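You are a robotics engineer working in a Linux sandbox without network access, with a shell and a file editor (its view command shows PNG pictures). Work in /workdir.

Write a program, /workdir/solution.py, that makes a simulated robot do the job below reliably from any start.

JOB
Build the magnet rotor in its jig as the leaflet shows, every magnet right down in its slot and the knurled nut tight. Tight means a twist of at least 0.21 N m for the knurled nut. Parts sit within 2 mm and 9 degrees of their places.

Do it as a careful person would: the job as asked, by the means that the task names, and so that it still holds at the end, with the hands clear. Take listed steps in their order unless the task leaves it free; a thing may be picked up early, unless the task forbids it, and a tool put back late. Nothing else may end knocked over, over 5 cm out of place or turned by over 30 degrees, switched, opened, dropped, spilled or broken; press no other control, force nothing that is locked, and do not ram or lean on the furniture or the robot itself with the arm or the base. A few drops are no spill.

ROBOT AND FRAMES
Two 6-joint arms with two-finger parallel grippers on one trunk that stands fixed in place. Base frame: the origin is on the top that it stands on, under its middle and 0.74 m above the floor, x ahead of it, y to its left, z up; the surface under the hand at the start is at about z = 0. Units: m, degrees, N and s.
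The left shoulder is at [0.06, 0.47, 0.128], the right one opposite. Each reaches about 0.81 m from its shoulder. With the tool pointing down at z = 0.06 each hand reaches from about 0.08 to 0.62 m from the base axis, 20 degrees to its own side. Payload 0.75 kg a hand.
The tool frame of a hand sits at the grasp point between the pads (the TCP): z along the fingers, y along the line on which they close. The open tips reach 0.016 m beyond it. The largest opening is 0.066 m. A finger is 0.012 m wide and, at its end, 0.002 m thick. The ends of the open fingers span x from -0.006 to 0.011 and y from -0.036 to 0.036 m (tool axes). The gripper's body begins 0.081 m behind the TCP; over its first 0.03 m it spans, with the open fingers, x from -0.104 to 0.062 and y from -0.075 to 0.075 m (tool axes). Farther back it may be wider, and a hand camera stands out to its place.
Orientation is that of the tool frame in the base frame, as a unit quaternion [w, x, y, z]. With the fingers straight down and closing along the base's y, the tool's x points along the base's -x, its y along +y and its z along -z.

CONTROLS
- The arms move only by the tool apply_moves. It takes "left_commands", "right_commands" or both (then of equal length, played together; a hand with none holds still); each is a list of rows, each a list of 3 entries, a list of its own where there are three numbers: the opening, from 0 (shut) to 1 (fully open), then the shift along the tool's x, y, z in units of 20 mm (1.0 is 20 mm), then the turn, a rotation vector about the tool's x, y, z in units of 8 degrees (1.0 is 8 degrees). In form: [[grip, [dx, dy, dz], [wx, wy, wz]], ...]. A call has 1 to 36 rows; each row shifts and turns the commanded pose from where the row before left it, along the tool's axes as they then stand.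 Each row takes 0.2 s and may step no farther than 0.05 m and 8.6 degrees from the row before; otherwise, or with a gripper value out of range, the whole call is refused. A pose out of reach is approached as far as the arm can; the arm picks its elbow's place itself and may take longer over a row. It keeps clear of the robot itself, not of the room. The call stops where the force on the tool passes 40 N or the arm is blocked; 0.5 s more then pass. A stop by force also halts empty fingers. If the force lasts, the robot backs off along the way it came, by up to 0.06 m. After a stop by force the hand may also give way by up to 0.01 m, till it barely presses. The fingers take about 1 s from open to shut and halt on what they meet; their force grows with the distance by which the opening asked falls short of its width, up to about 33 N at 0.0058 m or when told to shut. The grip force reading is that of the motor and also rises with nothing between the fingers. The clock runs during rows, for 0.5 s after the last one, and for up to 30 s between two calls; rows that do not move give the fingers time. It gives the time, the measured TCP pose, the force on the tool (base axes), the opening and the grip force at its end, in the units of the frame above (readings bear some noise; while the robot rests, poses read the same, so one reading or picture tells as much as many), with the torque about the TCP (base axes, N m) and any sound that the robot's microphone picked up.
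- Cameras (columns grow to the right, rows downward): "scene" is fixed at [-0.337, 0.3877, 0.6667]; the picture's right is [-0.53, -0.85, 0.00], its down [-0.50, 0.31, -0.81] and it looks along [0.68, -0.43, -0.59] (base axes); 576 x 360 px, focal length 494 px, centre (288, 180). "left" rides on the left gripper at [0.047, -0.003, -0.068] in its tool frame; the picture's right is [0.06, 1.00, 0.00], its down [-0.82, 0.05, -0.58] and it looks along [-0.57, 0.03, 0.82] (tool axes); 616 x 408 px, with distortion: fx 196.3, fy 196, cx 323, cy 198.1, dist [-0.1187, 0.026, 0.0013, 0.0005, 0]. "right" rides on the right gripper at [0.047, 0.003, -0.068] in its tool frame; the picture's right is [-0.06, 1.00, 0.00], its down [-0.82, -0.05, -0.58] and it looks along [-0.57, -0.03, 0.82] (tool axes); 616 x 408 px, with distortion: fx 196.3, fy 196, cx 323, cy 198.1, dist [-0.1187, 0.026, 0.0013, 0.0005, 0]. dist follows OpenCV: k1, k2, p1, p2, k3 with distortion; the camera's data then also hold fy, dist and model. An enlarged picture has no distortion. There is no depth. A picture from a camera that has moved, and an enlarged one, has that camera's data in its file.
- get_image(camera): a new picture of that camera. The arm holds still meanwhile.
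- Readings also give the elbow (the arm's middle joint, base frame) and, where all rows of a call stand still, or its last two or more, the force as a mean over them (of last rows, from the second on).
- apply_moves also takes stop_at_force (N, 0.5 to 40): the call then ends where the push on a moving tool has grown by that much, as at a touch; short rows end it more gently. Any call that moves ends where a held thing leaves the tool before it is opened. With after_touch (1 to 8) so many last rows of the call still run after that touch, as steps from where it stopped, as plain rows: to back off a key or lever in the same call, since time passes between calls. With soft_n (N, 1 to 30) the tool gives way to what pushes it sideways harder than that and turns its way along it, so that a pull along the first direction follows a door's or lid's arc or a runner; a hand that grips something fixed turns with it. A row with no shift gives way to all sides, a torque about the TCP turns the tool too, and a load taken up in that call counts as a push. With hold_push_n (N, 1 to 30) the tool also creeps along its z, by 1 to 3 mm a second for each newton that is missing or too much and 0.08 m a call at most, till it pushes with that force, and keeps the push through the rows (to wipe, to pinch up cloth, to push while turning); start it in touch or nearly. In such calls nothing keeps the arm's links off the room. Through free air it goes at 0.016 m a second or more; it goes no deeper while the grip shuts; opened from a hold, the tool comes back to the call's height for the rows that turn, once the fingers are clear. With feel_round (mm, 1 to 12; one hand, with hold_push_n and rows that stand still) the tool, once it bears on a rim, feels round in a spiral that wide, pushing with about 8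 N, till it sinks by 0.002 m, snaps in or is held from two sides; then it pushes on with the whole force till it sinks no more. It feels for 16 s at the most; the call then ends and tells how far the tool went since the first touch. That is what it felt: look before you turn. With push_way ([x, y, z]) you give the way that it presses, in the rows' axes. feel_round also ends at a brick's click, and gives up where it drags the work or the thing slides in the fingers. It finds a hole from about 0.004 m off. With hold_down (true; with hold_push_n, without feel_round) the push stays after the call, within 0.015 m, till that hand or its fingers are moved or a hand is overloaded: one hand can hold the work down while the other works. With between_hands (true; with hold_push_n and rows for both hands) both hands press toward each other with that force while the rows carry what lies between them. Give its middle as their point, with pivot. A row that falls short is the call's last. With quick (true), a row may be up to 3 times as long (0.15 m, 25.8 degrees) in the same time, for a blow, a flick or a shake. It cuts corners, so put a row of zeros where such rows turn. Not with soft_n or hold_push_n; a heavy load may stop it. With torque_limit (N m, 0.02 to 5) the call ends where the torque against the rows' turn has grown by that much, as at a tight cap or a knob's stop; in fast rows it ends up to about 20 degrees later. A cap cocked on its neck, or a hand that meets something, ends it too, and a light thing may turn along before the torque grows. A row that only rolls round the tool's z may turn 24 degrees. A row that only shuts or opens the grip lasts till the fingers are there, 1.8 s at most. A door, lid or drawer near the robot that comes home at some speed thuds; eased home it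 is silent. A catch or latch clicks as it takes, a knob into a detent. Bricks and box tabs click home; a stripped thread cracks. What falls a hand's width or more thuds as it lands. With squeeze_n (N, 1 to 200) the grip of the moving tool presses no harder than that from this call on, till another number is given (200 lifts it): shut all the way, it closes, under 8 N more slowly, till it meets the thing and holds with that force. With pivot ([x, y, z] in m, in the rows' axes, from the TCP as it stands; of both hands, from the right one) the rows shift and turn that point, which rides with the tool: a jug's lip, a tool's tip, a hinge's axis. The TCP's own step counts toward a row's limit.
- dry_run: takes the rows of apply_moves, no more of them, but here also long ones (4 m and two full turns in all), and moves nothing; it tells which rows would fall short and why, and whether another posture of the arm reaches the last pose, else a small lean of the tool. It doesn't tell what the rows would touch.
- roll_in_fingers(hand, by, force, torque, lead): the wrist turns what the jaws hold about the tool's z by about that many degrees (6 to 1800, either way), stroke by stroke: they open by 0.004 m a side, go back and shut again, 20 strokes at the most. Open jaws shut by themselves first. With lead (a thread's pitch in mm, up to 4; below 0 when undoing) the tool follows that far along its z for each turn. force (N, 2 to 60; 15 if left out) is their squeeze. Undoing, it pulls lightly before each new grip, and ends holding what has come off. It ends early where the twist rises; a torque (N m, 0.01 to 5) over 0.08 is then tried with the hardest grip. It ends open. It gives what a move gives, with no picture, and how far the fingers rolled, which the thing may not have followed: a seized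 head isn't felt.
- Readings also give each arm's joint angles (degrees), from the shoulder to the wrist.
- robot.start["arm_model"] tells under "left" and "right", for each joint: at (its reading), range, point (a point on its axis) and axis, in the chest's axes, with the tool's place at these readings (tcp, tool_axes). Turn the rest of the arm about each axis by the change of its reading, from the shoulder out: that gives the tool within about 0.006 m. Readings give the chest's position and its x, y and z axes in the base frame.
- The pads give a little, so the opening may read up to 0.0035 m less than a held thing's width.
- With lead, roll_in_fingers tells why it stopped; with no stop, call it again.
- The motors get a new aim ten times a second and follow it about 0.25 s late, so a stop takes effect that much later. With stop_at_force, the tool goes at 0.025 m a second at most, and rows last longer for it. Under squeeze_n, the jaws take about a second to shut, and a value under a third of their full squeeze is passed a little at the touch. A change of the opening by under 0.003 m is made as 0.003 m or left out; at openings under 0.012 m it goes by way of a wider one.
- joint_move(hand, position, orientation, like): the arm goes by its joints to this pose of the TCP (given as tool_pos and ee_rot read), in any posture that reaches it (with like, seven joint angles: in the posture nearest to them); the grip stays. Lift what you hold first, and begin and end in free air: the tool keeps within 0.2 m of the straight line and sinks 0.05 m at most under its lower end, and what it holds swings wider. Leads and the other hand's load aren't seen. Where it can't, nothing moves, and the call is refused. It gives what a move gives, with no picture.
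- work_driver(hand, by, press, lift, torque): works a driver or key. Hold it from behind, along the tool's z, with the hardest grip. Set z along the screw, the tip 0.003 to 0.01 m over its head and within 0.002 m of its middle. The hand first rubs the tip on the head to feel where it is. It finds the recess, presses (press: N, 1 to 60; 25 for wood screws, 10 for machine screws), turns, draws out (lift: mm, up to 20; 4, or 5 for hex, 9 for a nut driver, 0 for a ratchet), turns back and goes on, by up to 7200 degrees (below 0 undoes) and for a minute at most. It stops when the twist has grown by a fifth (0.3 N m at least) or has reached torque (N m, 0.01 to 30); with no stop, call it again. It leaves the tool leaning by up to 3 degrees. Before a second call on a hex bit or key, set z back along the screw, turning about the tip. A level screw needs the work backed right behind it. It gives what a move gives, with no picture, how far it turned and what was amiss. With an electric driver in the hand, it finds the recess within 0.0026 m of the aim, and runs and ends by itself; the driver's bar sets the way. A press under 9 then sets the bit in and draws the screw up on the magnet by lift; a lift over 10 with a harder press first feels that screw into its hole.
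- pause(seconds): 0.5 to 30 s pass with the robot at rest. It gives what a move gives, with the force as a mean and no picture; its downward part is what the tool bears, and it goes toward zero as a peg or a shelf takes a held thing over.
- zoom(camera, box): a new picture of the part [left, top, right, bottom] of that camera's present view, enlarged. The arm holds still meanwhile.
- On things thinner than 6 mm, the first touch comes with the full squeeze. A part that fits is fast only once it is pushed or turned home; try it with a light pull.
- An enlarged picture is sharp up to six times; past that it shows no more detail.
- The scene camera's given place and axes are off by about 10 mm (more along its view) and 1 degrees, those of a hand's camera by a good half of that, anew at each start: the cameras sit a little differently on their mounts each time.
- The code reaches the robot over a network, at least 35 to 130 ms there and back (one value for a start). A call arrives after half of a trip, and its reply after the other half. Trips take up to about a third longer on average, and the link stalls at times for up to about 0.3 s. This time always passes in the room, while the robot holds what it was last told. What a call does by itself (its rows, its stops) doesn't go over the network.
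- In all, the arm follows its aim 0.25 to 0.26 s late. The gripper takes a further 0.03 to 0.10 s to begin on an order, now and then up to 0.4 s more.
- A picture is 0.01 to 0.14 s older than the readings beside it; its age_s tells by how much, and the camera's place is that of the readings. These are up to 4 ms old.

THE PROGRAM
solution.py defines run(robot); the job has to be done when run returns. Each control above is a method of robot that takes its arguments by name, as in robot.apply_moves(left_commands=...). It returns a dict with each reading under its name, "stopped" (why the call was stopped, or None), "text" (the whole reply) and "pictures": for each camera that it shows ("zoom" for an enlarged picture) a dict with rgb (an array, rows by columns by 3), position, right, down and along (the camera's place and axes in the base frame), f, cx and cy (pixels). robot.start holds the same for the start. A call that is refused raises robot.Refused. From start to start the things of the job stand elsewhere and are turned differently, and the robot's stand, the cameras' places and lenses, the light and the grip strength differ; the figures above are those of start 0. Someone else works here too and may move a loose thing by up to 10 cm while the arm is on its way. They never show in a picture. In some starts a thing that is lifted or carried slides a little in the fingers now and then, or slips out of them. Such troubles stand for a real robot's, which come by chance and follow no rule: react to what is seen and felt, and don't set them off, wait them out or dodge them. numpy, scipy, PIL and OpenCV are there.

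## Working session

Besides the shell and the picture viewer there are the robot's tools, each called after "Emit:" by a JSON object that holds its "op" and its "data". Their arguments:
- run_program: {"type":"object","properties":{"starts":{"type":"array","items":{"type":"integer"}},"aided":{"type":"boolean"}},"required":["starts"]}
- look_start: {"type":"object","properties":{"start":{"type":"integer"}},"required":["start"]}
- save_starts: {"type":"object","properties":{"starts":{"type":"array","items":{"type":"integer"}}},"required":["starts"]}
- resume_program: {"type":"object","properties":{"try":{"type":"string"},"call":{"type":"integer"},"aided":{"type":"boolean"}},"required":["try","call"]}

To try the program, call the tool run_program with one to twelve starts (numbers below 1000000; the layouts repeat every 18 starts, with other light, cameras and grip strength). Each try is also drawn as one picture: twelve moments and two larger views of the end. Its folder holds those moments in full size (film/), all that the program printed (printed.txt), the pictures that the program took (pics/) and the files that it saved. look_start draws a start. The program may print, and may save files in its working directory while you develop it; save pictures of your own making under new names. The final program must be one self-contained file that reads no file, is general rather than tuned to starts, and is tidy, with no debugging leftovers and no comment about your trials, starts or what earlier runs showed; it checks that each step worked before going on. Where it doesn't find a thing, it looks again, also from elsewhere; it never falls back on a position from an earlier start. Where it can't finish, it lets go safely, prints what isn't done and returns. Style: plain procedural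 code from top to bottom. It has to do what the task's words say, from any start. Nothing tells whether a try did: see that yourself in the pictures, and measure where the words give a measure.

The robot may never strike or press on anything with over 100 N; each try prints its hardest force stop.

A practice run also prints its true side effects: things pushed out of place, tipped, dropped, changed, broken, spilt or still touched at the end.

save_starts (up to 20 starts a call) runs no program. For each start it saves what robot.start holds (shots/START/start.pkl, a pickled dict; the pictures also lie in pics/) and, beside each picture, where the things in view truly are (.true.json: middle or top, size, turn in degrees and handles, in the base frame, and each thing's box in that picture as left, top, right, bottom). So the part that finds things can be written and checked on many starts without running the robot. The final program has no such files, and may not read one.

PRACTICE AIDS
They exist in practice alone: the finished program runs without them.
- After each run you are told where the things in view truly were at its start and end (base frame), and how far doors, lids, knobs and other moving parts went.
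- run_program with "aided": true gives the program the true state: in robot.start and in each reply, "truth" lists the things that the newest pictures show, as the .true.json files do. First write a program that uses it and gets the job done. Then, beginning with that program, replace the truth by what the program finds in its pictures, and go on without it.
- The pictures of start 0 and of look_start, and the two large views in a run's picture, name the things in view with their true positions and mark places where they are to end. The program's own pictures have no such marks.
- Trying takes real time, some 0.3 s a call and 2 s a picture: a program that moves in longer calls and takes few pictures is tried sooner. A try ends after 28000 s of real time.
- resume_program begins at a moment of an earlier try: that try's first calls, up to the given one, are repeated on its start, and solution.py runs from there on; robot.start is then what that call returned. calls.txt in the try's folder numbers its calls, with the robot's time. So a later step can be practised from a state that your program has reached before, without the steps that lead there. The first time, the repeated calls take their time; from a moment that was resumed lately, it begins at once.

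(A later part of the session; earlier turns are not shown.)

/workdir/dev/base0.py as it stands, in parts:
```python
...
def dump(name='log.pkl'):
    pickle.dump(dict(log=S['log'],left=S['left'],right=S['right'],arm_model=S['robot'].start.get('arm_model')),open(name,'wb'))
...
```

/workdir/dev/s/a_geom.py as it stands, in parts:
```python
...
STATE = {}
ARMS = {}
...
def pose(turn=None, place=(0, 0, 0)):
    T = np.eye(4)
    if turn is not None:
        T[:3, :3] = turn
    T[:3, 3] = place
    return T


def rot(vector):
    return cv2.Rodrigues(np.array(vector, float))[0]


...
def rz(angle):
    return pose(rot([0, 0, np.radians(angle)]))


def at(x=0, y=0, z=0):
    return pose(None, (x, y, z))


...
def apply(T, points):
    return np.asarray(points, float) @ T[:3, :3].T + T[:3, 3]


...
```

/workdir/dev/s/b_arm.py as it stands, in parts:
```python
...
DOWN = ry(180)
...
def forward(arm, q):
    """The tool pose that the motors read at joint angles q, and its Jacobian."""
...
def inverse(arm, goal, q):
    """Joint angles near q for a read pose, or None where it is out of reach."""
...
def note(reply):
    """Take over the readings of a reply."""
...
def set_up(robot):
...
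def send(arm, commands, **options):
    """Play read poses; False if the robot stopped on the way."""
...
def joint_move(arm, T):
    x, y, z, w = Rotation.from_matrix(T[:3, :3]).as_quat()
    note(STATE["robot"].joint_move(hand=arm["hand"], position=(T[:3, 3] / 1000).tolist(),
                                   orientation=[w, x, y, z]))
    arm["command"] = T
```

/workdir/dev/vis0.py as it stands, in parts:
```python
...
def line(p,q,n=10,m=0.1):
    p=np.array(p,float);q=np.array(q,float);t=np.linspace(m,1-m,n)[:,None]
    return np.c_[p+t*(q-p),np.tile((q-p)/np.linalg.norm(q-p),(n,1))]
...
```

View /workdir/m1.png

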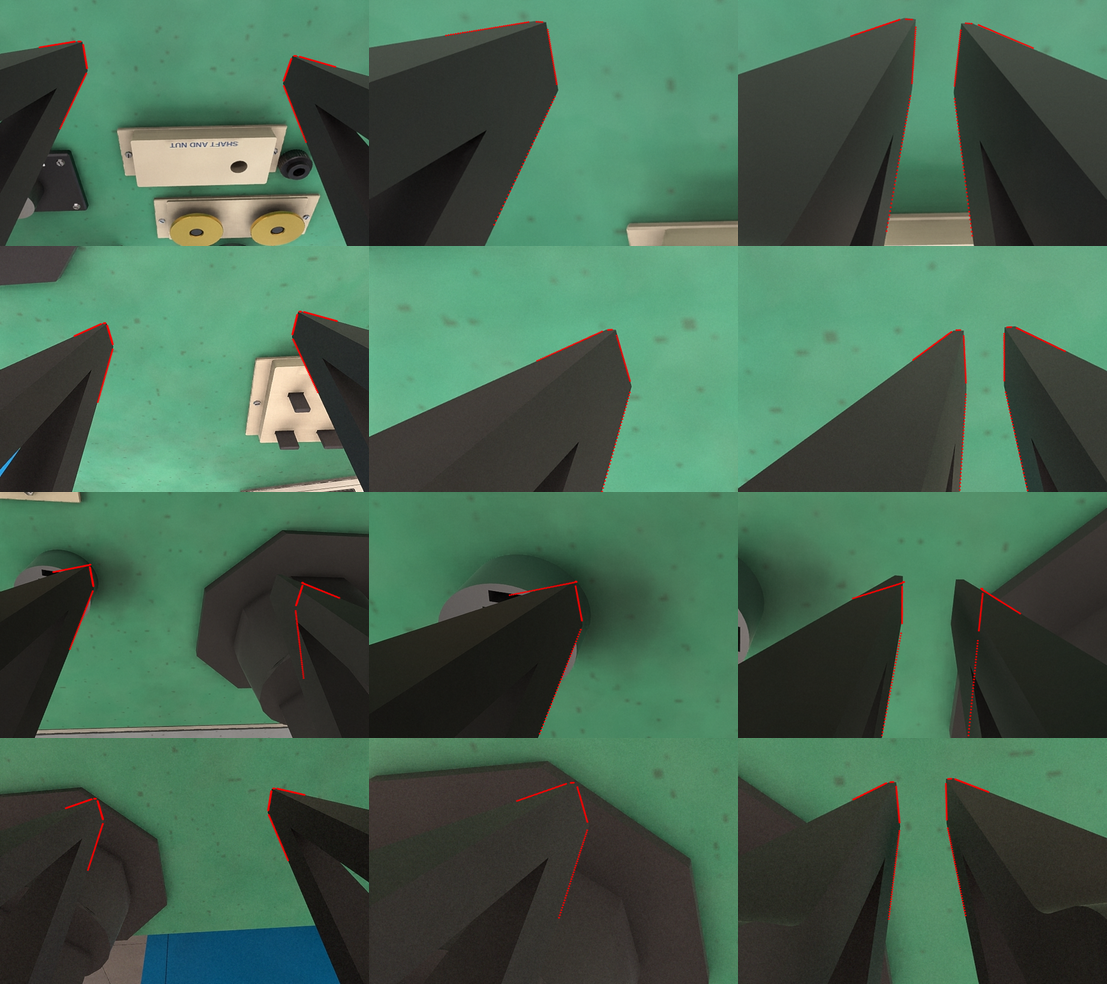

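```bash
cd /workdir; cat > dev/pl.py <<'E'
import cv2,numpy as np
def plot(series,title='',w=300,h=240,lines=False):
    im=np.full((h,w,3),255,np.uint8);X=np.concatenate([s[0] for s in series]);Y=np.concatenate([s[1] for s in series])
    def rng(v):
        a,b=v.min(),v.max();m=(b-a)*.05+1e-9;a-=m;b+=m;st=10**np.floor(np.log10((b-a)/3));st*=[1,2,5][int((b-a)/st>8)+int((b-a)/st>16)];return a,b,st
    x0,x1,sx=rng(X);y0,y1,sy=rng(Y);px=lambda x:int(30+(x-x0)/(x1-x0)*(w-35));py=lambda y:int(h-15-(y-y0)/(y1-y0)*(h-30))
    for x in np.arange(np.ceil(x0/sx),x1/sx)*sx:cv2.line(im,(px(x),15),(px(x),h-15),(215,)*3 if abs(x)>1e-9 else (120,)*3);cv2.putText(im,'%g'%round(x,4),(px(x)-10,h-3),0,.33,(0,0,0))
    for y in np.arange(np.ceil(y0/sy),y1/sy)*sy:cv2.line(im,(30,py(y)),(w-5,py(y)),(215,)*3 if abs(y)>1e-9 else (120,)*3);cv2.putText(im,'%g'%round(y,4),(0,py(y)+3),0,.33,(0,0,0))
    for s,c in zip(series,[(0,0,255),(255,0,0),(0,160,0),(0,0,0),(200,0,200),(0,160,200)]*3):
        P=[(px(x),py(y)) for x,y in zip(*s)]
        for p in P:cv2.circle(im,p,2,c,-1)
        if lines:cv2.polylines(im,[np.array(P)],False,c)
    cv2.putText(im,title,(35,11),0,.4,(0,0,0));return im
def grid(ims,cols,out):
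    ims=list(ims)+[ims[0]*0]*(-len(ims)%cols);cv2.imwrite(out,np.vstack([np.hstack(ims[i:i+cols]) for i in range(0,len(ims),cols)]))
E
cat > dev/an7.py <<'E'
import pickle,numpy as np,sys
from pl import *
ims=[]
for run in sys.argv[1:]:
  L=pickle.load(open(run+'/log.pkl','rb'))
  for h in('left','right'):
    E=[e for e in L if e['h']==h];S=[]
    for tag in('step1','step3'):
        I=[i for i,e in enumerate(E) if e['tag']==tag]
        S.append((np.degrees([E[i]['c']-E[i]['q0'] for i in I]),np.degrees([E[i+1]['q']-E[i]['q0'] for i in I])))
    for j in range(6):ims.append(plot([(u[:,j],d[:,j]) for u,d in S],'%s %s j%d'%(run[-6:],h,j)))
grid(ims,6,'m1.png')
E
python3 dev/an7.py runs/010_start0 runs/010_start18
```

```text
(no output)
```

View /workdir/m1.png

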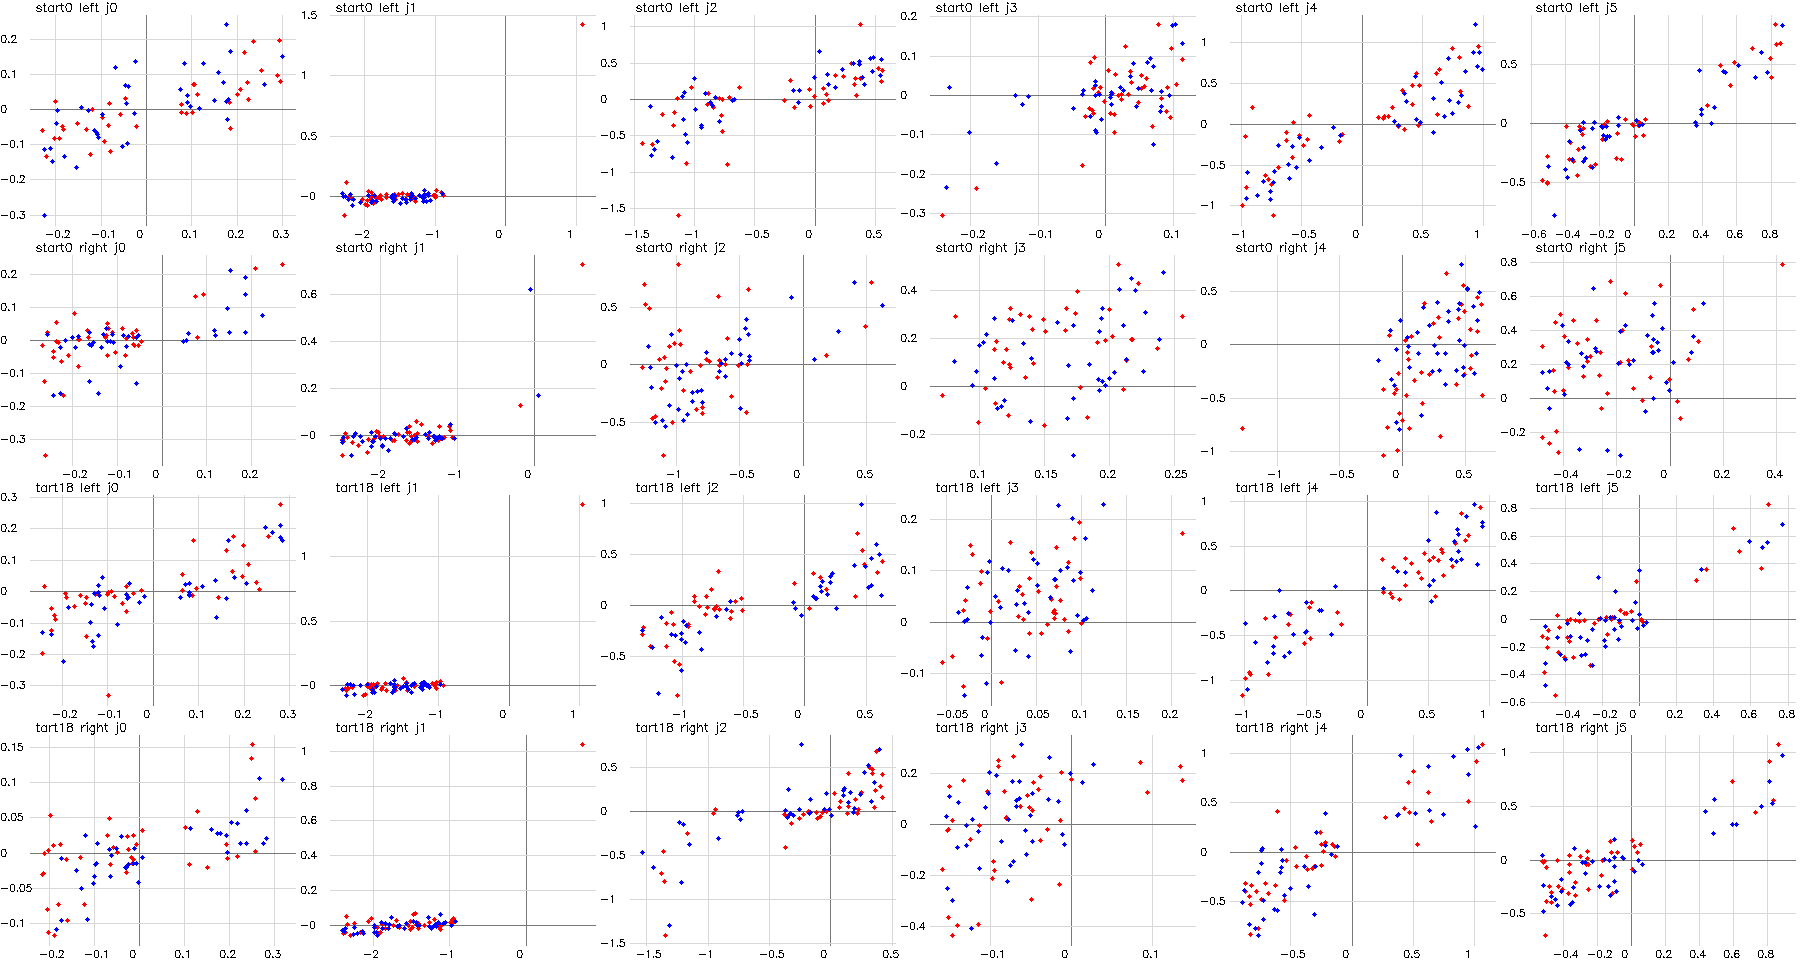

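```bash
cd /workdir; python3 - <<'E'
import pickle,numpy as np
np.set_printoptions(linewidth=220,suppress=True,formatter={'float':'{:5.2f}'.format})
L=pickle.load(open('runs/010_start0/log.pkl','rb'))
for h in('left','right'):
  E=[e for e in L if e['h']==h];q0=E[4]['q']
  for e in E[:5]+E[85:115]:
    print('%-6s %.2f'%(e['tag'],e['t']-e['t0']),'c',np.degrees(e['c']-q0),'q',np.degrees(e['q']-q0),'c-q',np.degrees(e['c']-e['q']),e['f'])
E
```

```text
rest   4.70 c [ 0.03 -0.55 -0.42 -0.06  0.01  0.19] q [-0.05 -0.23  0.23  0.01  0.14 -0.02] c-q [ 0.08 -0.32 -0.65 -0.07 -0.14  0.22] [-3.0, 6.17, -0.6]
rest   4.60 c [ 0.03 -0.55 -0.42 -0.06  0.01  0.19] q [-0.02 -0.17  0.14 -0.01  0.05 -0.01] c-q [ 0.05 -0.38 -0.56 -0.06 -0.05  0.20] [-2.24, 4.6, 0.02]
rest   4.70 c [ 0.03 -0.55 -0.42 -0.06  0.01  0.19] q [-0.01 -0.10  0.05 -0.00  0.04 -0.01] c-q [ 0.04 -0.45 -0.48 -0.06 -0.04  0.20] [-1.64, 3.37, 0.22]
rest   4.60 c [ 0.03 -0.55 -0.42 -0.06  0.01  0.19] q [ 0.00 -0.04  0.01  0.00  0.03  0.00] c-q [ 0.02 -0.51 -0.43 -0.07 -0.02  0.19] [-1.32, 2.74, 0.36]
rest   4.70 c [ 0.03 -0.55 -0.42 -0.06  0.01  0.19] q [ 0.00  0.00  0.00  0.00  0.00  0.00] c-q [ 0.03 -0.55 -0.42 -0.06  0.01  0.19] [-1.02, 2.17, 0.34]
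step3  1.20 c [-0.13 -1.04 -1.15 -0.06 -0.15 -0.41] q [-0.15  1.08 -1.20 -0.13  0.08 -0.65] c-q [ 0.02 -2.13  0.05  0.07 -0.23  0.24] [4.13, -8.74, 1.85]
centre 0.80 c [-0.11  0.54 -1.63 -0.21  0.09 -0.45] q [-0.20  1.09 -1.14 -0.13 -0.03 -0.73] c-q [ 0.09 -0.54 -0.49 -0.07  0.12  0.27] None
step3  1.30 c [-0.09 -0.75 -1.04 -0.17  0.72 -0.27] q [-0.18  1.07 -0.96 -0.15  0.29 -0.67] c-q [ 0.10 -1.82 -0.08 -0.02  0.44  0.39] [3.87, -6.76, 1.08]
centre 0.80 c [-0.14  0.54 -1.39 -0.23  0.30 -0.48] q [-0.20  1.04 -0.80 -0.12  0.11 -0.73] c-q [ 0.06 -0.51 -0.59 -0.10  0.19  0.25] None
step3  1.20 c [-0.05 -1.25 -0.93 -0.10 -0.58 -0.37] q [-0.13  1.06 -0.82 -0.18 -0.13 -0.64] c-q [ 0.08 -2.31 -0.11  0.08 -0.45  0.27] [2.4, -3.83, -0.99]
centre 0.90 c [-0.09  0.51 -1.25 -0.25 -0.10 -0.43] q [-0.18  1.04 -0.84 -0.10 -0.16 -0.72] c-q [ 0.08 -0.53 -0.41 -0.15  0.06  0.29] None
step3  1.20 c [-0.00 -0.31 -0.29 -0.12 -0.40 -0.19] q [-0.13  1.02 -0.53 -0.21 -0.20 -0.26] c-q [ 0.13 -1.33  0.24  0.09 -0.20  0.07] [3.37, -5.19, 2.33]
centre 0.90 c [-0.10  0.48 -0.95 -0.26 -0.19 -0.07] q [-0.15  1.02 -0.51 -0.20 -0.20 -0.28] c-q [ 0.05 -0.54 -0.44 -0.06  0.01  0.20] None
step3  1.20 c [ 0.15 -1.17 -0.12 -0.13  0.24  0.12] q [ 0.03  1.06 -0.52 -0.12  0.54 -0.14] c-q [ 0.12 -2.24  0.41 -0.01 -0.30  0.26] [4.45, -7.11, 0.24]
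centre 0.80 c [ 0.05  0.51 -0.94 -0.17  0.54  0.03] q [-0.00  1.04 -0.21 -0.11  0.37 -0.16] c-q [ 0.05 -0.53 -0.73 -0.06  0.17  0.18] None
step3  1.30 c [ 0.17 -0.03  0.10 -0.06 -0.49  0.21] q [ 0.08  1.00  0.27 -0.09 -0.50 -0.18] c-q [ 0.09 -1.03 -0.17  0.03  0.00  0.38] [2.0, -3.81, 2.13]
centre 0.80 c [ 0.10  0.45 -0.15 -0.14 -0.49 -0.01] q [ 0.08  1.01  0.28 -0.09 -0.50 -0.18] c-q [ 0.02 -0.56 -0.42 -0.05  0.01  0.16] None
step3  1.20 c [ 0.26 -1.31 -0.67 -0.01 -0.24  0.29] q [ 0.23  1.02 -0.00 -0.14 -0.56 -0.05] c-q [ 0.03 -2.33 -0.66  0.13  0.32  0.34] [-0.27, 1.42, -4.15]
centre 0.90 c [ 0.27  0.48 -0.43 -0.20 -0.55  0.17] q [ 0.24  1.03 -0.11 -0.13 -0.47 -0.04] c-q [ 0.03 -0.55 -0.32 -0.07 -0.08  0.21] None
step3  1.20 c [ 0.14 -0.46 -1.21 -0.15  0.39  0.67] q [ 0.17  0.98 -0.37 -0.13  0.12  0.35] c-q [-0.03 -1.44 -0.83 -0.02  0.26  0.32] [-1.95, 3.17, -3.3]
centre 0.80 c [ 0.20  0.44 -0.81 -0.21  0.14  0.54] q [ 0.16  0.98 -0.39 -0.13  0.17  0.35] c-q [ 0.03 -0.54 -0.42 -0.07 -0.03  0.19] None
step3  1.30 c [ 0.14 -0.97 -0.57 -0.07 -0.56  0.05] q [ 0.22  0.97 -0.26 -0.11 -0.53  0.05] c-q [-0.08 -1.94 -0.32  0.05 -0.03  0.00] [4.8, -8.73, 1.42]
centre 0.80 c [ 0.25  0.41 -0.65 -0.18 -0.56  0.27] q [ 0.30  0.98 -0.27 -0.12 -0.54  0.14] c-q [-0.05 -0.57 -0.38 -0.06 -0.02  0.12] None
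step3  1.30 c [ 0.19 -0.19 -0.94 -0.13 -0.19  0.16] q [ 0.24  0.94 -0.27 -0.13 -0.18  0.17] c-q [-0.05 -1.13 -0.67  0.00 -0.01 -0.01] [-0.77, 0.96, -1.17]
centre 0.80 c [ 0.27  0.40 -0.69 -0.19 -0.15  0.37] q [ 0.23  0.94 -0.28 -0.18 -0.17  0.17] c-q [ 0.04 -0.54 -0.41 -0.01  0.02  0.20] None
step3  1.30 c [ 0.17 -0.22 -0.16 -0.14  0.28  0.95] q [ 0.12  0.94 -0.20 -0.11  0.13  0.38] c-q [ 0.05 -1.16  0.04 -0.03  0.15  0.56] [1.99, -3.93, 0.98]
centre 0.90 c [ 0.16  0.41 -0.65 -0.20  0.15  0.58] q [ 0.12  0.99 -0.08 -0.10 -0.12  0.60] c-q [ 0.04 -0.58 -0.57 -0.10  0.27 -0.02] None
step3  1.20 c [-0.00 -0.42 -0.04 -0.11  0.47  0.28] q [ 0.13  0.92  0.54 -0.10 -0.15  0.54] c-q [-0.13 -1.34 -0.58 -0.02  0.62 -0.26] [3.53, -7.2, 0.81]
centre 0.90 c [ 0.15  0.38  0.12 -0.15 -0.15  0.73] q [ 0.12  0.94  0.58 -0.10 -0.22  0.54] c-q [ 0.03 -0.55 -0.46 -0.05  0.06  0.19] None
step3  1.20 c [-0.10 -0.66 -0.27 -0.05  0.74  0.30] q [ 0.03  0.95  0.48 -0.13  0.60  0.55] c-q [-0.13 -1.61 -0.76  0.08  0.14 -0.26] [0.01, -0.91, -1.39]
centre 0.80 c [ 0.06  0.43  0.03 -0.19  0.64  0.76] q [ 0.01  0.94  0.50 -0.13  0.48  0.49] c-q [ 0.06 -0.51 -0.47 -0.06  0.15  0.27] None
step3  1.30 c [ 0.18 -0.40 -0.83 -0.01 -0.47  0.34] q [ 0.17  0.89 -0.06  0.06 -0.33  0.28] c-q [ 0.02 -1.29 -0.77 -0.07 -0.14  0.05] [-2.58, 4.68, -2.16]
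centre 0.80 c [ 0.20  0.33 -0.47  0.01 -0.34  0.46] q [ 0.25  0.96 -0.18  0.01 -0.43  0.38] c-q [-0.05 -0.63 -0.28  0.00  0.08  0.08] None
step3  1.20 c [ 0.13 -0.61  0.19 -0.22 -0.13  0.20] q [ 0.21  0.93  0.29  0.03 -0.44  0.36] c-q [-0.08 -1.54 -0.10 -0.26  0.31 -0.16] [2.76, -6.41, 1.47]
centre 0.90 c [ 0.23  0.39 -0.14 -0.02 -0.41  0.54] q [ 0.19  0.94  0.29  0.03 -0.45  0.35] c-q [ 0.04 -0.55 -0.44 -0.04  0.03  0.19] None
rest   4.60 c [ 0.01 -0.72 -0.27  0.26 -0.35  0.25] q [-0.10 -0.28  0.18 -0.05  0.13 -0.04] c-q [ 0.11 -0.44 -0.45  0.31 -0.49  0.29] [-4.52, -9.63, -1.23]
rest   4.70 c [ 0.01 -0.72 -0.27  0.26 -0.35  0.25] q [-0.09 -0.21  0.09 -0.05  0.09 -0.03] c-q [ 0.09 -0.51 -0.36  0.31 -0.45  0.28] [-2.04, -5.07, 0.38]
rest   4.60 c [ 0.01 -0.72 -0.27  0.26 -0.35  0.25] q [-0.05 -0.12  0.02 -0.06  0.09 -0.01] c-q [ 0.05 -0.60 -0.28  0.32 -0.45  0.26] [-1.52, -3.83, 0.79]
rest   4.60 c [ 0.01 -0.72 -0.27  0.26 -0.35  0.25] q [-0.02 -0.06  0.00 -0.00  0.04 -0.00] c-q [ 0.02 -0.66 -0.27  0.27 -0.39  0.26] [-1.37, -3.05, 0.81]
rest   4.70 c [ 0.01 -0.72 -0.27  0.26 -0.35  0.25] q [ 0.00  0.00  0.00  0.00  0.00  0.00] c-q [ 0.01 -0.72 -0.27  0.26 -0.35  0.25] [-1.0, -2.52, 0.69]
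step3  1.30 c [-0.11 -1.52  0.18  6.62 -6.74  8.81] q [-0.15  0.53  0.89  6.59 -6.52  8.76] c-q [ 0.04 -2.05 -0.71  0.03 -0.23  0.05] [-2.26, -2.91, -3.6]
centre 0.80 c [-0.15 -0.19  0.64  6.89 -6.88  8.99] q [-0.13  0.56  0.84  6.60 -6.73  9.09] c-q [-0.02 -0.76 -0.20  0.29 -0.16 -0.10] None
step3  1.30 c [-0.01 -0.99  0.41  6.71 -6.78  9.08] q [-0.13  0.57  0.83  6.75 -6.75  9.11] c-q [ 0.12 -1.56 -0.42 -0.05 -0.02 -0.02] [0.81, 2.11, -0.08]
centre 0.80 c [-0.12 -0.16  0.60  7.00 -7.14  9.36] q [-0.12  0.55  1.10  6.88 -7.45  9.13] c-q [-0.00 -0.71 -0.51  0.12  0.31  0.22] None
step3  1.20 c [ 0.11 -0.77  0.44  7.07 -7.50  8.98] q [-0.05  0.53  1.08  7.08 -7.50  9.02] c-q [ 0.16 -1.30 -0.64 -0.00  0.00 -0.04] [-3.61, -7.58, -2.83]
centre 0.90 c [-0.05 -0.20  0.83  7.36 -7.84  9.27] q [-0.04  0.54  1.05  7.20 -7.49  9.33] c-q [-0.00 -0.74 -0.22  0.16 -0.35 -0.07] None
step3  1.20 c [ 0.11 -1.73 -0.04  7.44 -7.20  8.95] q [ 0.17  0.52  0.47  7.32 -7.15  9.26] c-q [-0.06 -2.25 -0.51  0.12 -0.05 -0.31] [-1.65, -4.44, -4.17]
centre 0.80 c [ 0.17 -0.20  0.21  7.61 -7.51  9.50] q [ 0.17  0.54  0.51  7.40 -7.73  9.53] c-q [-0.00 -0.74 -0.29  0.21  0.22 -0.03] None
step3  1.30 c [-0.02 -1.05 -0.53  7.59 -7.75  9.46] q [ 0.17  0.50  0.54  7.57 -7.82  9.48] c-q [-0.19 -1.55 -1.07  0.02  0.07 -0.02] [-1.22, -2.13, -1.87]
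centre 0.80 c [ 0.18 -0.22  0.29  7.82 -8.20  9.73] q [ 0.18  0.52  0.77  7.63 -8.53  9.80] c-q [ 0.00 -0.74 -0.48  0.19  0.33 -0.07] None
step3  1.20 c [ 0.13 -1.97 -0.22  7.73 -8.27  9.66] q [ 0.18  0.49  0.31  7.65 -8.06  9.96] c-q [-0.05 -2.45 -0.53  0.08 -0.21 -0.30] [-1.51, -2.38, -4.3]
centre 0.90 c [ 0.18 -0.25  0.08  7.94 -8.43 10.19] q [ 0.20  0.51  0.38  7.81 -8.53 10.03] c-q [-0.02 -0.77 -0.30  0.13  0.10  0.17] None
step3  1.20 c [ 0.06  0.57 -0.11  7.91 -8.08  9.86] q [ 0.18  0.69  0.44  7.80 -8.20 10.03] c-q [-0.13 -0.12 -0.55  0.11  0.12 -0.17] [-1.66, -3.72, 1.06]
centre 0.90 c [ 0.20 -0.02  0.15  8.03 -8.54 10.32] q [ 0.17  0.69  0.48  7.82 -8.15 10.46] c-q [ 0.03 -0.71 -0.33  0.21 -0.39 -0.14] None
step3  1.20 c [-0.05 -1.32 -0.02  7.92 -7.81 10.06] q [ 0.16  0.72  0.53  7.88 -8.04 10.33] c-q [-0.21 -2.04 -0.55  0.03  0.23 -0.27] [3.34, 6.58, -0.07]
centre 0.80 c [ 0.16 -0.01  0.28  8.13 -8.39 10.59] q [ 0.15  0.67  0.69  7.99 -8.52 10.48] c-q [ 0.01 -0.68 -0.42  0.14  0.13  0.11] None
step3  1.30 c [-0.10 -0.69  0.27  8.18 -8.30 10.61] q [ 0.17  0.66  0.60  7.97 -7.80 10.70] c-q [-0.27 -1.35 -0.34  0.21 -0.50 -0.10] [-3.9, -7.03, -3.3]
centre 0.90 c [ 0.18 -0.08  0.36  8.23 -8.17 10.97] q [ 0.17  0.69  0.77  8.01 -8.33 11.04] c-q [ 0.01 -0.77 -0.41  0.22  0.17 -0.07] None
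step3  1.30 c [ 0.01 -0.35 -0.18  8.11 -7.82 10.97] q [ 0.17  0.69  0.21  8.03 -7.50 11.09] c-q [-0.16 -1.05 -0.38  0.08 -0.32 -0.11] [-3.17, -5.92, -1.68]
centre 0.80 c [ 0.17 -0.04 -0.03  8.32 -7.87 11.33] q [ 0.15  0.67  0.28  8.07 -7.82 11.53] c-q [ 0.02 -0.71 -0.31  0.25 -0.06 -0.20] None
step3  1.20 c [ 0.04 -1.13 -0.36  8.17 -7.34 11.47] q [ 0.14  0.66  0.25  8.18 -7.51 11.64] c-q [-0.10 -1.79 -0.62 -0.00  0.17 -0.17] [0.1, 0.99, -1.77]
centre 0.90 c [ 0.14 -0.07  0.00  8.45 -7.87 11.86] q [ 0.17  0.68  0.29  8.29 -8.10 11.80] c-q [-0.03 -0.75 -0.29  0.17  0.23  0.06] None
step3  1.20 c [ 0.01 -1.25 -0.32  8.45 -8.19 11.74] q [ 0.16  0.66  0.20  8.23 -7.93 11.93] c-q [-0.15 -1.92 -0.51  0.22 -0.26 -0.19] [-3.04, -4.84, -4.0]
centre 1.10 c [ 0.16 -0.05 -0.07  8.51 -8.27 12.18] q [ 0.16  0.67  0.19  8.37 -8.43 12.15] c-q [ 0.00 -0.72 -0.27  0.14  0.16  0.03] None
step3  1.20 c [ 0.07 -0.87  0.48  8.49 -7.86 11.96] q [ 0.18  0.69  0.43  8.27 -8.44 12.16] c-q [-0.11 -1.56  0.05  0.22  0.58 -0.20] [3.35, 6.49, 1.39]
centre 0.80 c [ 0.18 -0.02  0.13  8.52 -8.77 12.41] q [ 0.17  0.66  0.49  8.29 -8.70 12.36] c-q [ 0.01 -0.68 -0.35  0.23 -0.07  0.05] None
step3  1.30 c [ 0.12 -0.58 -0.43  8.52 -8.21 12.27] q [ 0.19  0.69  0.16  8.24 -8.08 12.64] c-q [-0.07 -1.27 -0.60  0.28 -0.13 -0.37] [-3.71, -7.2, -3.48]
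centre 0.80 c [ 0.19 -0.03 -0.11  8.51 -8.44 12.89] q [ 0.18  0.65  0.49  8.35 -8.70 12.73] c-q [ 0.01 -0.68 -0.60  0.16  0.27  0.16] None
step3  1.20 c [-0.02 -1.58  0.05  8.47 -8.22 12.41] q [ 0.18  0.67  0.57  8.18 -8.45 12.77] c-q [-0.19 -2.25 -0.52  0.28  0.23 -0.35] [3.97, 7.91, -0.91]
centre 0.90 c [ 0.18 -0.04  0.29  8.47 -8.79 13.00] q [ 0.19  0.63  0.89  8.26 -8.92 12.97] c-q [-0.01 -0.67 -0.60  0.21  0.13  0.03] None
```

```bash
cd /workdir; cat > dev/an7.py <<'E'
import pickle,numpy as np,sys
from pl import *
np.set_printoptions(linewidth=220,suppress=True,formatter={'float':'{:5.2f}'.format})
ims=[];E=[]
for run in sys.argv[1:]:
  L=pickle.load(open(run+'/log.pkl','rb'));E+=[e for e in L if e['h']=='left']
for tag in('centre','step1','step3'):
    e=[x for x in E if x['tag']==tag]
    d=np.degrees([x['q']-x['q0'] for x in e]);u=np.degrees([x['c']-x['q0'] for x in e]);p=np.degrees([x['c0']-x['q0'] for x in e]);dt=np.array([x['t']-x['t0'] for x in e])
    print(tag,'std',d.std(0),'dt',np.unique(dt.round(1),return_counts=True));print(np.corrcoef(d.T))
    X=np.c_[u,p,np.ones(len(d))]
    for j in(0,2,3,4,5):
        w=np.linalg.lstsq(X,d[:,j],rcond=None)[0];print(j,w,'res',(d[:,j]-X@w).std().round(3))
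    for j in range(6):ims.append(plot([((p if tag=='centre' else u)[:,j],d[:,j])],'%s j%d'%(tag,j)))
grid(ims,6,'m1.png')
E
python3 dev/an7.py runs/010_start0 runs/010_start18
```

```text
centre std [ 0.03  0.02  0.09  0.05  0.11  0.06] dt (array([ 0.80,  0.90,  1.00,  1.10]), array([106,  52,   1,   1]))
[[ 1.00 -0.02  0.22 -0.34 -0.33  0.27]
 [-0.02  1.00 -0.40 -0.10  0.29  0.14]
 [ 0.22 -0.40  1.00 -0.07 -0.62 -0.01]
 [-0.34 -0.10 -0.07  1.00  0.15  0.02]
 [-0.33  0.29 -0.62  0.15  1.00 -0.13]
 [ 0.27  0.14 -0.01  0.02 -0.13  1.00]]
0 [ 0.23 -0.15  0.01 -0.09 -0.11 -0.16  0.07  0.02 -0.00  0.00 -0.01 -0.01 -0.03] res 0.029
2 [ 1.37  2.23  3.43 -0.92  1.66 -1.26  0.03 -0.00  0.06  0.03  0.06 -0.01  2.84] res 0.078
3 [ 0.17  0.71  0.65  0.23  0.46 -0.21 -0.02 -0.02 -0.01  0.12 -0.00  0.04  0.68] res 0.035
4 [-3.30 -1.84 -2.13  0.51 -0.36  1.17  0.08 -0.01  0.04  0.11  0.08 -0.07 -2.05] res 0.098
5 [ 0.08 -0.93 -2.03  0.65 -1.94  0.85 -0.11  0.02 -0.00 -0.05  0.02  0.14 -1.45] res 0.053
step1 std [ 0.07  0.21  0.31  0.08  0.44  0.29] dt (array([ 0.80,  0.90,  1.00]), array([53, 23,  4]))
[[ 1.00  0.14  0.07 -0.24  0.10  0.10]
 [ 0.14  1.00  0.20  0.15  0.22 -0.08]
 [ 0.07  0.20  1.00  0.20 -0.08 -0.09]
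 [-0.24  0.15  0.20  1.00  0.09 -0.04]
 [ 0.10  0.22 -0.08  0.09  1.00  0.04]
 [ 0.10 -0.08 -0.09 -0.04  0.04  1.00]]
0 [ 0.30 -0.00  0.01  0.06  0.00 -0.02 -0.18 -0.21 -0.09  0.04 -0.10  0.21 -0.16] res 0.051
2 [-0.02  0.01  0.37  0.39  0.07 -0.01  0.89  1.35 -0.39  0.87  0.09 -0.59  0.82] res 0.195
3 [ 0.02 -0.01  0.02  0.59  0.00  0.02 -0.35  0.29 -0.04 -0.08 -0.08 -0.08  0.14] res 0.066
4 [ 0.20 -0.03  0.04 -0.18  0.67  0.13 -0.76 -0.51  0.25 -0.68 -0.38  0.12 -0.17] res 0.178
5 [-0.18 -0.04  0.02 -0.06  0.02  0.64 -0.51 -0.57  0.07  0.32  0.16  0.55 -0.38] res 0.135
step3 std [ 0.09  0.03  0.34  0.08  0.52  0.27] dt (array([ 1.20,  1.30,  1.40]), array([53, 26,  1]))
[[ 1.00  0.06  0.12 -0.10  0.05  0.38]
 [ 0.06  1.00 -0.02 -0.15 -0.05 -0.16]
 [ 0.12 -0.02  1.00 -0.20 -0.11  0.04]
 [-0.10 -0.15 -0.20  1.00  0.02 -0.23]
 [ 0.05 -0.05 -0.11  0.02  1.00 -0.03]
 [ 0.38 -0.16  0.04 -0.23 -0.03  1.00]]
0 [ 0.47 -0.00 -0.01 -0.08  0.00  0.03  0.22 -0.38 -0.03 -0.02  0.14 -0.09 -0.22] res 0.052
2 [-0.10  0.04  0.44  0.07  0.01 -0.02 -0.76 -1.60 -0.88 -0.03  0.33  0.04 -1.03] res 0.173
3 [ 0.08  0.02 -0.02  0.53  0.01 -0.03 -0.34 -0.46 -0.08 -0.21 -0.06 -0.05 -0.26] res 0.063
4 [ 0.28 -0.09 -0.01 -0.50  0.69 -0.01  0.61  0.77  0.65 -0.37 -0.18 -0.10  0.57] res 0.193
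5 [-0.06 -0.00 -0.02 -0.32 -0.01  0.69  0.42 -1.88 -0.01 -0.03  0.12 -0.17 -1.04] res 0.13
```

View /workdir/m1.png

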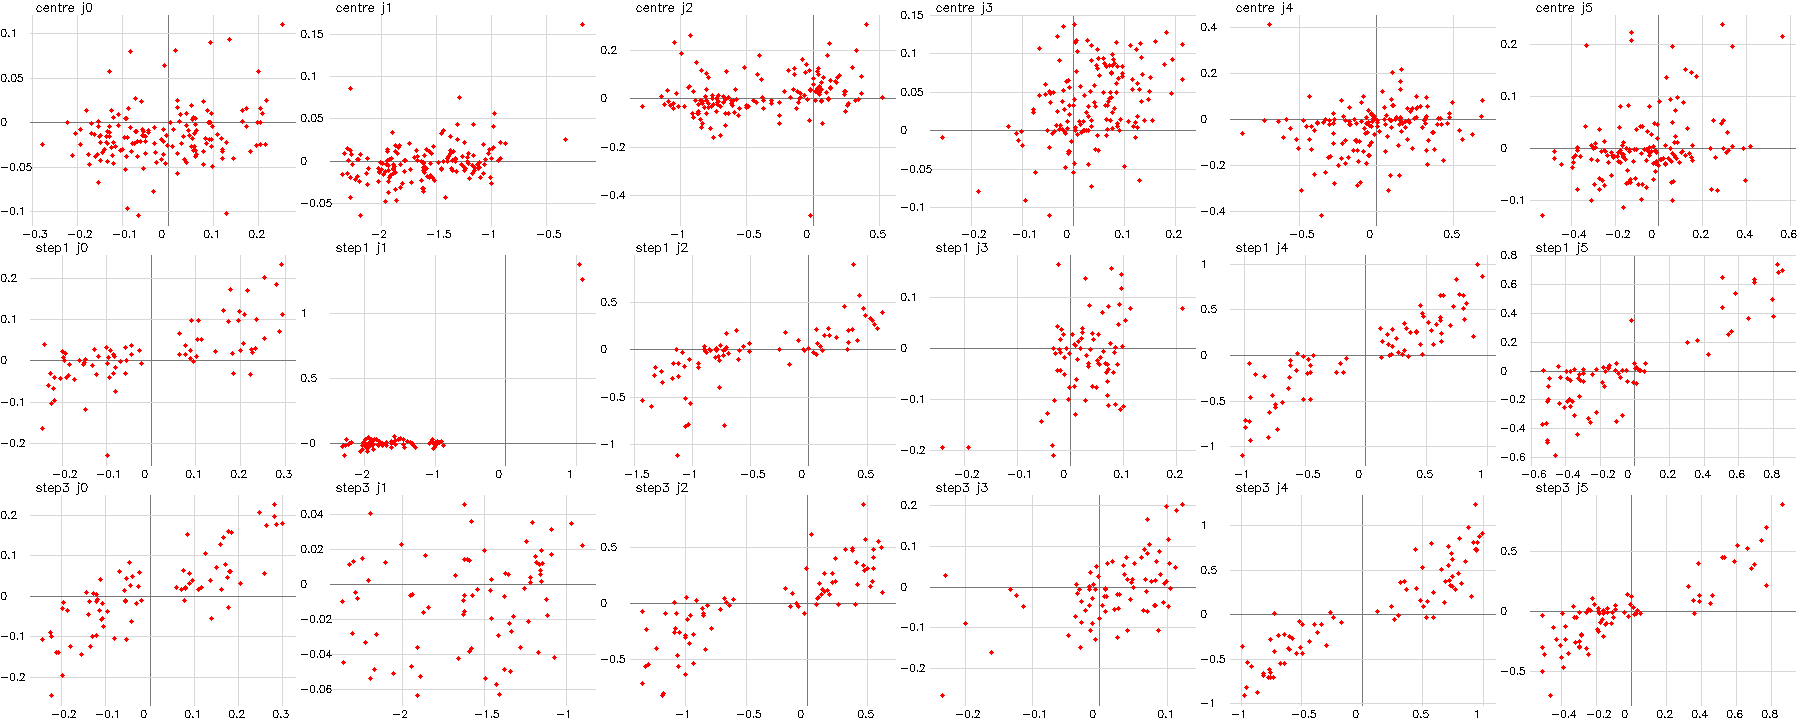

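```bash
cd /workdir/dev/s; cat > ../exp8.py <<'E'
import pickle,time
def run(robot):
    np.set_printoptions(linewidth=200,suppress=True,formatter={'float':'{:6.2f}'.format})
    set_up(robot);log=[];rs=np.random.RandomState(int(ARMS['left']['read'][0,3]))
    L,R=ARMS['left'],ARMS['right']
    joint_move(R,at(200,-330,200)@DOWN);joint_move(L,at(200,330,200)@DOWN)
    tp=0
    for arm,sg in((L,1),(R,-1)):
        h=arm['hand']
        def rec(tag,k):
            r=STATE['reply'];log.append(dict(h=h,tag=tag,k=k,t=r['time'],q=arm['q'].copy(),c=inverse(arm,arm['command'],arm['q']),f=r.get(h+'_mean force'),m=r[h+'_moment']))
        k=0
        while k<16:
            T=at(rs.uniform(120,330),sg*rs.uniform(0,330),rs.uniform(140,200))@pose(rot(np.r_[rs.uniform(-.5,.5,2),0]))@rz(rs.uniform(-130,130))@DOWN
            q=inverse(arm,T,arm['q'])
            if q is None or q[2]<.5 or abs(q[5])>2.9 or q[4]>2 or q[4]<.4 or abs(q[3])>1.2:continue
            k+=1;c=inverse(arm,arm['command'],arm['q']);n=int(abs(q-c).max()/.09)+2
            ok=send(arm,[forward(arm,c+(q-c)*(i+1)/n)[0] for i in range(n)]+[T]*4);rec('arrive',k)
            if not ok:print(STATE['reply']['stopped'])
            for i in range(3):
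                t=time.time();note(robot.pause(seconds=5));tp+=time.time()-t;rec('pause',k)
        joint_move(arm,at(200,330*sg,200)@DOWN)
    print('pause real/sim',tp/(32*15))
    pickle.dump((log,ARMS),open('log.pkl','wb'))
E
cat a_geom.py b_arm.py ../exp8.py > /workdir/solution.py
```

```text
(no output)
```

Emit:
{"op": "run_program", "data": {"starts": [3,8]}}

```text
start 3: the program ran to its end; ended at 704 s after 137 calls; force stops 0; side effects: none; picture: runs/011_start3/film.png
truly, at the start (base frame, m): rotor shaft middle [0.422, 0.081, 0.042], turned 126.0 degrees; brass end plate middle [0.35, 0.359, 0.018], turned -90.0 degrees; brass end plate middle [0.35, 0.271, 0.018], turned -90.0 degrees; slotted rotor core middle [0.069, 0.273, 0.015], turned 5.0 degrees; wide magnet middle [0.343, -0.059, 0.019], turned -90.0 degrees; wide magnet middle [0.343, -0.103, 0.019], turned -90.0 degrees; wide magnet middle [0.343, -0.147, 0.019], turned -90.0 degrees; wide magnet middle [0.343, -0.191, 0.019], turned -90.0 degrees; narrow magnet middle [0.283, -0.059, 0.019], turned -90.0 degrees; narrow magnet middle [0.283, -0.103, 0.019], turned -90.0 degrees; narrow magnet middle [0.283, -0.147, 0.019], turned -90.0 degrees; narrow magnet middle [0.283, -0.191, 0.019], turned -90.0 degrees; knurled nut middle [0.228, 0.188, 0.008], turned -144.0 degrees; leaflet middle [0.607, 0.118, 0.133], turned -92.0 degrees
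truly, at the end (base frame, m): rotor shaft middle [0.422, 0.081, 0.042], turned 126.0 degrees; brass end plate middle [0.35, 0.359, 0.018], turned -90.0 degrees; brass end plate middle [0.35, 0.271, 0.018], turned -90.0 degrees; slotted rotor core middle [0.069, 0.273, 0.015], turned 5.0 degrees; wide magnet middle [0.343, -0.059, 0.019], turned -90.0 degrees; wide magnet middle [0.343, -0.103, 0.019], turned -90.0 degrees; wide magnet middle [0.343, -0.147, 0.019], turned -90.0 degrees; wide magnet middle [0.343, -0.191, 0.019], turned -90.0 degrees; narrow magnet middle [0.283, -0.059, 0.019], turned -90.0 degrees; narrow magnet middle [0.283, -0.103, 0.019], turned -90.0 degrees; narrow magnet middle [0.283, -0.147, 0.019], turned -90.0 degrees; narrow magnet middle [0.283, -0.191, 0.019], turned -90.0 degrees; knurled nut middle [0.228, 0.188, 0.008], turned -144.0 degrees
pause real/sim 0.6283540690938632

start 8: the program ran to its end; ended at 680 s after 133 calls; force stops 0; side effects: none; picture: runs/011_start8/film.png
truly, at the start (base frame, m): rotor shaft middle [0.365, -0.015, 0.042], turned -88.0 degrees; brass end plate middle [0.35, 0.309, 0.018], turned -90.0 degrees; brass end plate middle [0.35, 0.221, 0.018], turned -90.0 degrees; slotted rotor core middle [0.168, 0.063, 0.015], turned 110.0 degrees; wide magnet middle [0.343, -0.109, 0.019], turned -90.0 degrees; wide magnet middle [0.343, -0.153, 0.019], turned -90.0 degrees; wide magnet middle [0.343, -0.197, 0.019], turned -90.0 degrees; wide magnet middle [0.343, -0.241, 0.019], turned -90.0 degrees; narrow magnet middle [0.283, -0.109, 0.019], turned -90.0 degrees; narrow magnet middle [0.283, -0.153, 0.019], turned -90.0 degrees; narrow magnet middle [0.283, -0.197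, 0.019], turned -90.0 degrees; narrow magnet middle [0.283, -0.241, 0.019], turned -90.0 degrees; knurled nut middle [0.267, 0.338, 0.008], turned 112.0 degrees; leaflet middle [0.606, -0.039, 0.133], turned -85.0 degrees
truly, at the end (base frame, m): rotor shaft middle [0.365, -0.015, 0.042], turned -88.0 degrees; brass end plate middle [0.35, 0.309, 0.018], turned -90.0 degrees; brass end plate middle [0.35, 0.221, 0.018], turned -90.0 degrees; slotted rotor core middle [0.168, 0.063, 0.015], turned 110.0 degrees; wide magnet middle [0.343, -0.109, 0.019], turned -90.0 degrees; wide magnet middle [0.343, -0.153, 0.019], turned -90.0 degrees; wide magnet middle [0.343, -0.197, 0.019], turned -90.0 degrees; wide magnet middle [0.343, -0.241, 0.019], turned -90.0 degrees; narrow magnet middle [0.283, -0.109, 0.019], turned -90.0 degrees; narrow magnet middle [0.283, -0.153, 0.019], turned -90.0 degrees; narrow magnet middle [0.283, -0.197, 0.019], turned -90.0 degrees; narrow magnet middle [0.283, -0.241, 0.019], turned -90.0 degrees; knurled nut middle [0.267, 0.338, 0.008], turned 112.0 degrees
pause real/sim 0.6242642506957055
```

```bash
cd /workdir; cat > dev/an8.py <<'E'
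import pickle,numpy as np,sys
exec(open('dev/s/a_geom.py').read());exec(open('dev/s/b_arm.py').read())
from pl import *
np.set_printoptions(linewidth=220,suppress=True,formatter={'float':'{:6.3f}'.format})
ims=[]
def feats(arm,q):
    T,J=forward(arm,q);out=[]
    for p in([0,0,-110],[100,0,-110],[0,0,0]):
        c=apply(T,p);out.append((J[3:]+np.cross(J[:3].T,c-T[:3,3]).T)[2]/1000)
    # elbow point
    R=rot(arm['axes'][1]*(q[1]-arm['zero'][1]));e=R@(arm['points'][2]-arm['points'][1]);ez=np.cross(arm['axes'][1],e)[2]/1000
    out.append(np.array([0,ez,0,0,0,0]))
    w=apply(T,[0,0,-200]);out.append(((J[3:]+np.cross(J[:3].T,w-T[:3,3]).T)[2]/1000)*[1,1,1,0,0,0])
    return np.array(out).T
for run in sys.argv[1:]:
  L,A=pickle.load(open(run+'/log.pkl','rb'))
  for h in('left','right'):
    E=[e for e in L if e['h']==h and e['c'] is not None];arm=A[h]
    U=np.degrees([e['c']-e['q'] for e in E]);F=np.array([feats(arm,e['q']) for e in E])
    tau=np.array([forward(arm,e['q'])[1].T@np.r_[e['m'],np.array(e['f'])/1000] for e in E])
    I=[i for i,e in enumerate(E) if e['tag']=='pause']
    rate=np.degrees([(E[i]['q']-E[i-1]['q'])/(E[i]['t']-E[i-1]['t']) for i in I]);Um=(U[I]+U[np.array(I)-1])/2
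    print(run,h)
    for j in range(6):
        cols=[[],[0,3],[0,4],[0,1],[0,1],[1]][j];G=F[:,j][:,cols]
        X=np.c_[tau[:,j],G,np.ones(len(G))][I];w=np.linalg.lstsq(X,Um[:,j],rcond=None)[0]
        X2=np.c_[Um[:,j],G[I],np.ones(len(I))];v=np.linalg.lstsq(X2,rate[:,j],rcond=None)[0]
        print(j,'force: kp %.0f Nm/rad'%(57.3/w[0]),'sag',w[1:],'res %.3f'%(Um[:,j]-X@w).std(),'| creep tau %.1f'%(1/v[0]),'sag',-v[1:]/v[0],'res %.3f'%((rate[:,j]-X2@v).std()/v[0]))
        ims.append(plot([(Um[:,j]+X2[:,1:]@v[1:]/v[0],rate[:,j])],'%s j%d'%(h,j)))
grid(ims,6,'m1.png')
E
python3 dev/an8.py runs/011_start3 runs/011_start8
```

```text
runs/011_start3 left
0 force: kp 2218 Nm/rad sag [-0.020] res 0.095 | creep tau 30.4 sag [-0.031] res 0.183
1 force: kp -39 Nm/rad sag [-0.649 -1.969 -0.837] res 0.417 | creep tau 42.9 sag [ 4.818 -0.696  0.844] res 0.313
2 force: kp -448 Nm/rad sag [ 0.215 -4.998 -1.703] res 0.087 | creep tau 8.8 sag [ 0.111 -9.841 -3.079] res 0.102
3 force: kp -134 Nm/rad sag [ 5.211 -0.125  0.047] res 0.123 | creep tau 45.2 sag [ 3.778  0.942  0.061] res 0.275
4 force: kp 2511 Nm/rad sag [ 7.037 -0.160 -0.018] res 0.108 | creep tau 43.2 sag [ 0.811  0.387 -0.123] res 0.406
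5 force: kp -22 Nm/rad sag [-1.469 -0.038] res 0.241 | creep tau 55.0 sag [-3.772 -0.080] res 0.541
runs/011_start3 right
0 force: kp -1272 Nm/rad sag [-0.012] res 0.100 | creep tau 34.0 sag [-0.049] res 0.224
1 force: kp -88 Nm/rad sag [-0.111 -1.451 -0.797] res 0.533 | creep tau 39.2 sag [ 1.989  0.307  0.007] res 0.213
2 force: kp -349 Nm/rad sag [ 1.725 -2.694 -0.644] res 0.205 | creep tau 22.3 sag [ 3.800 -26.298 -6.858] res 0.352
3 force: kp -363 Nm/rad sag [ 9.217  0.062  0.032] res 0.128 | creep tau 178.5 sag [-19.687  4.534 -0.254] res 1.097
4 force: kp 364 Nm/rad sag [ 4.906 -1.726  0.127] res 0.154 | creep tau 44.7 sag [ 1.664 -1.822  0.191] res 0.409
5 force: kp -9 Nm/rad sag [-0.289  0.012] res 0.212 | creep tau 366.6 sag [-24.543 -0.205] res 2.239
runs/011_start8 left
0 force: kp -1551 Nm/rad sag [-0.016] res 0.129 | creep tau 52.6 sag [-0.036] res 0.271
1 force: kp -27 Nm/rad sag [-2.349  0.369 -1.236] res 0.447 | creep tau 45.6 sag [ 1.889  1.435  0.048] res 0.250
2 force: kp -370 Nm/rad sag [-2.109 -8.418 -3.326] res 0.208 | creep tau 34.3 sag [-0.759 -59.470 -17.613] res 0.426
3 force: kp 143 Nm/rad sag [10.688 -1.124  0.125] res 0.162 | creep tau 179.4 sag [-3.809  1.282 -0.134] res 0.964
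4 force: kp -951 Nm/rad sag [ 6.058  0.605 -0.096] res 0.216 | creep tau 100.7 sag [-6.793  2.886  0.013] res 0.861
5 force: kp -17 Nm/rad sag [-5.514 -0.189] res 0.264 | creep tau 339.8 sag [ 1.131 -0.026] res 1.676
runs/011_start8 right
0 force: kp -398 Nm/rad sag [ 0.034] res 0.230 | creep tau 55.3 sag [-0.010] res 0.387
1 force: kp -45 Nm/rad sag [ 5.717 -5.935  1.109] res 0.452 | creep tau 43.2 sag [ 4.286 -1.558  0.749] res 0.225
2 force: kp -496 Nm/rad sag [-0.558  4.978  0.939] res 0.117 | creep tau 12.9 sag [-0.111 -5.925 -2.121] res 0.158
3 force: kp -779 Nm/rad sag [ 9.068 -0.937  0.047] res 0.082 | creep tau 156.2 sag [-9.101 -2.847  0.033] res 0.836
4 force: kp -4414 Nm/rad sag [ 3.844  1.829 -0.017] res 0.180 | creep tau 39.7 sag [-4.235  1.563 -0.062] res 0.261
5 force: kp -17 Nm/rad sag [-2.974  0.004] res 0.286 | creep tau 172.8 sag [-0.252 -0.032] res 1.032
```

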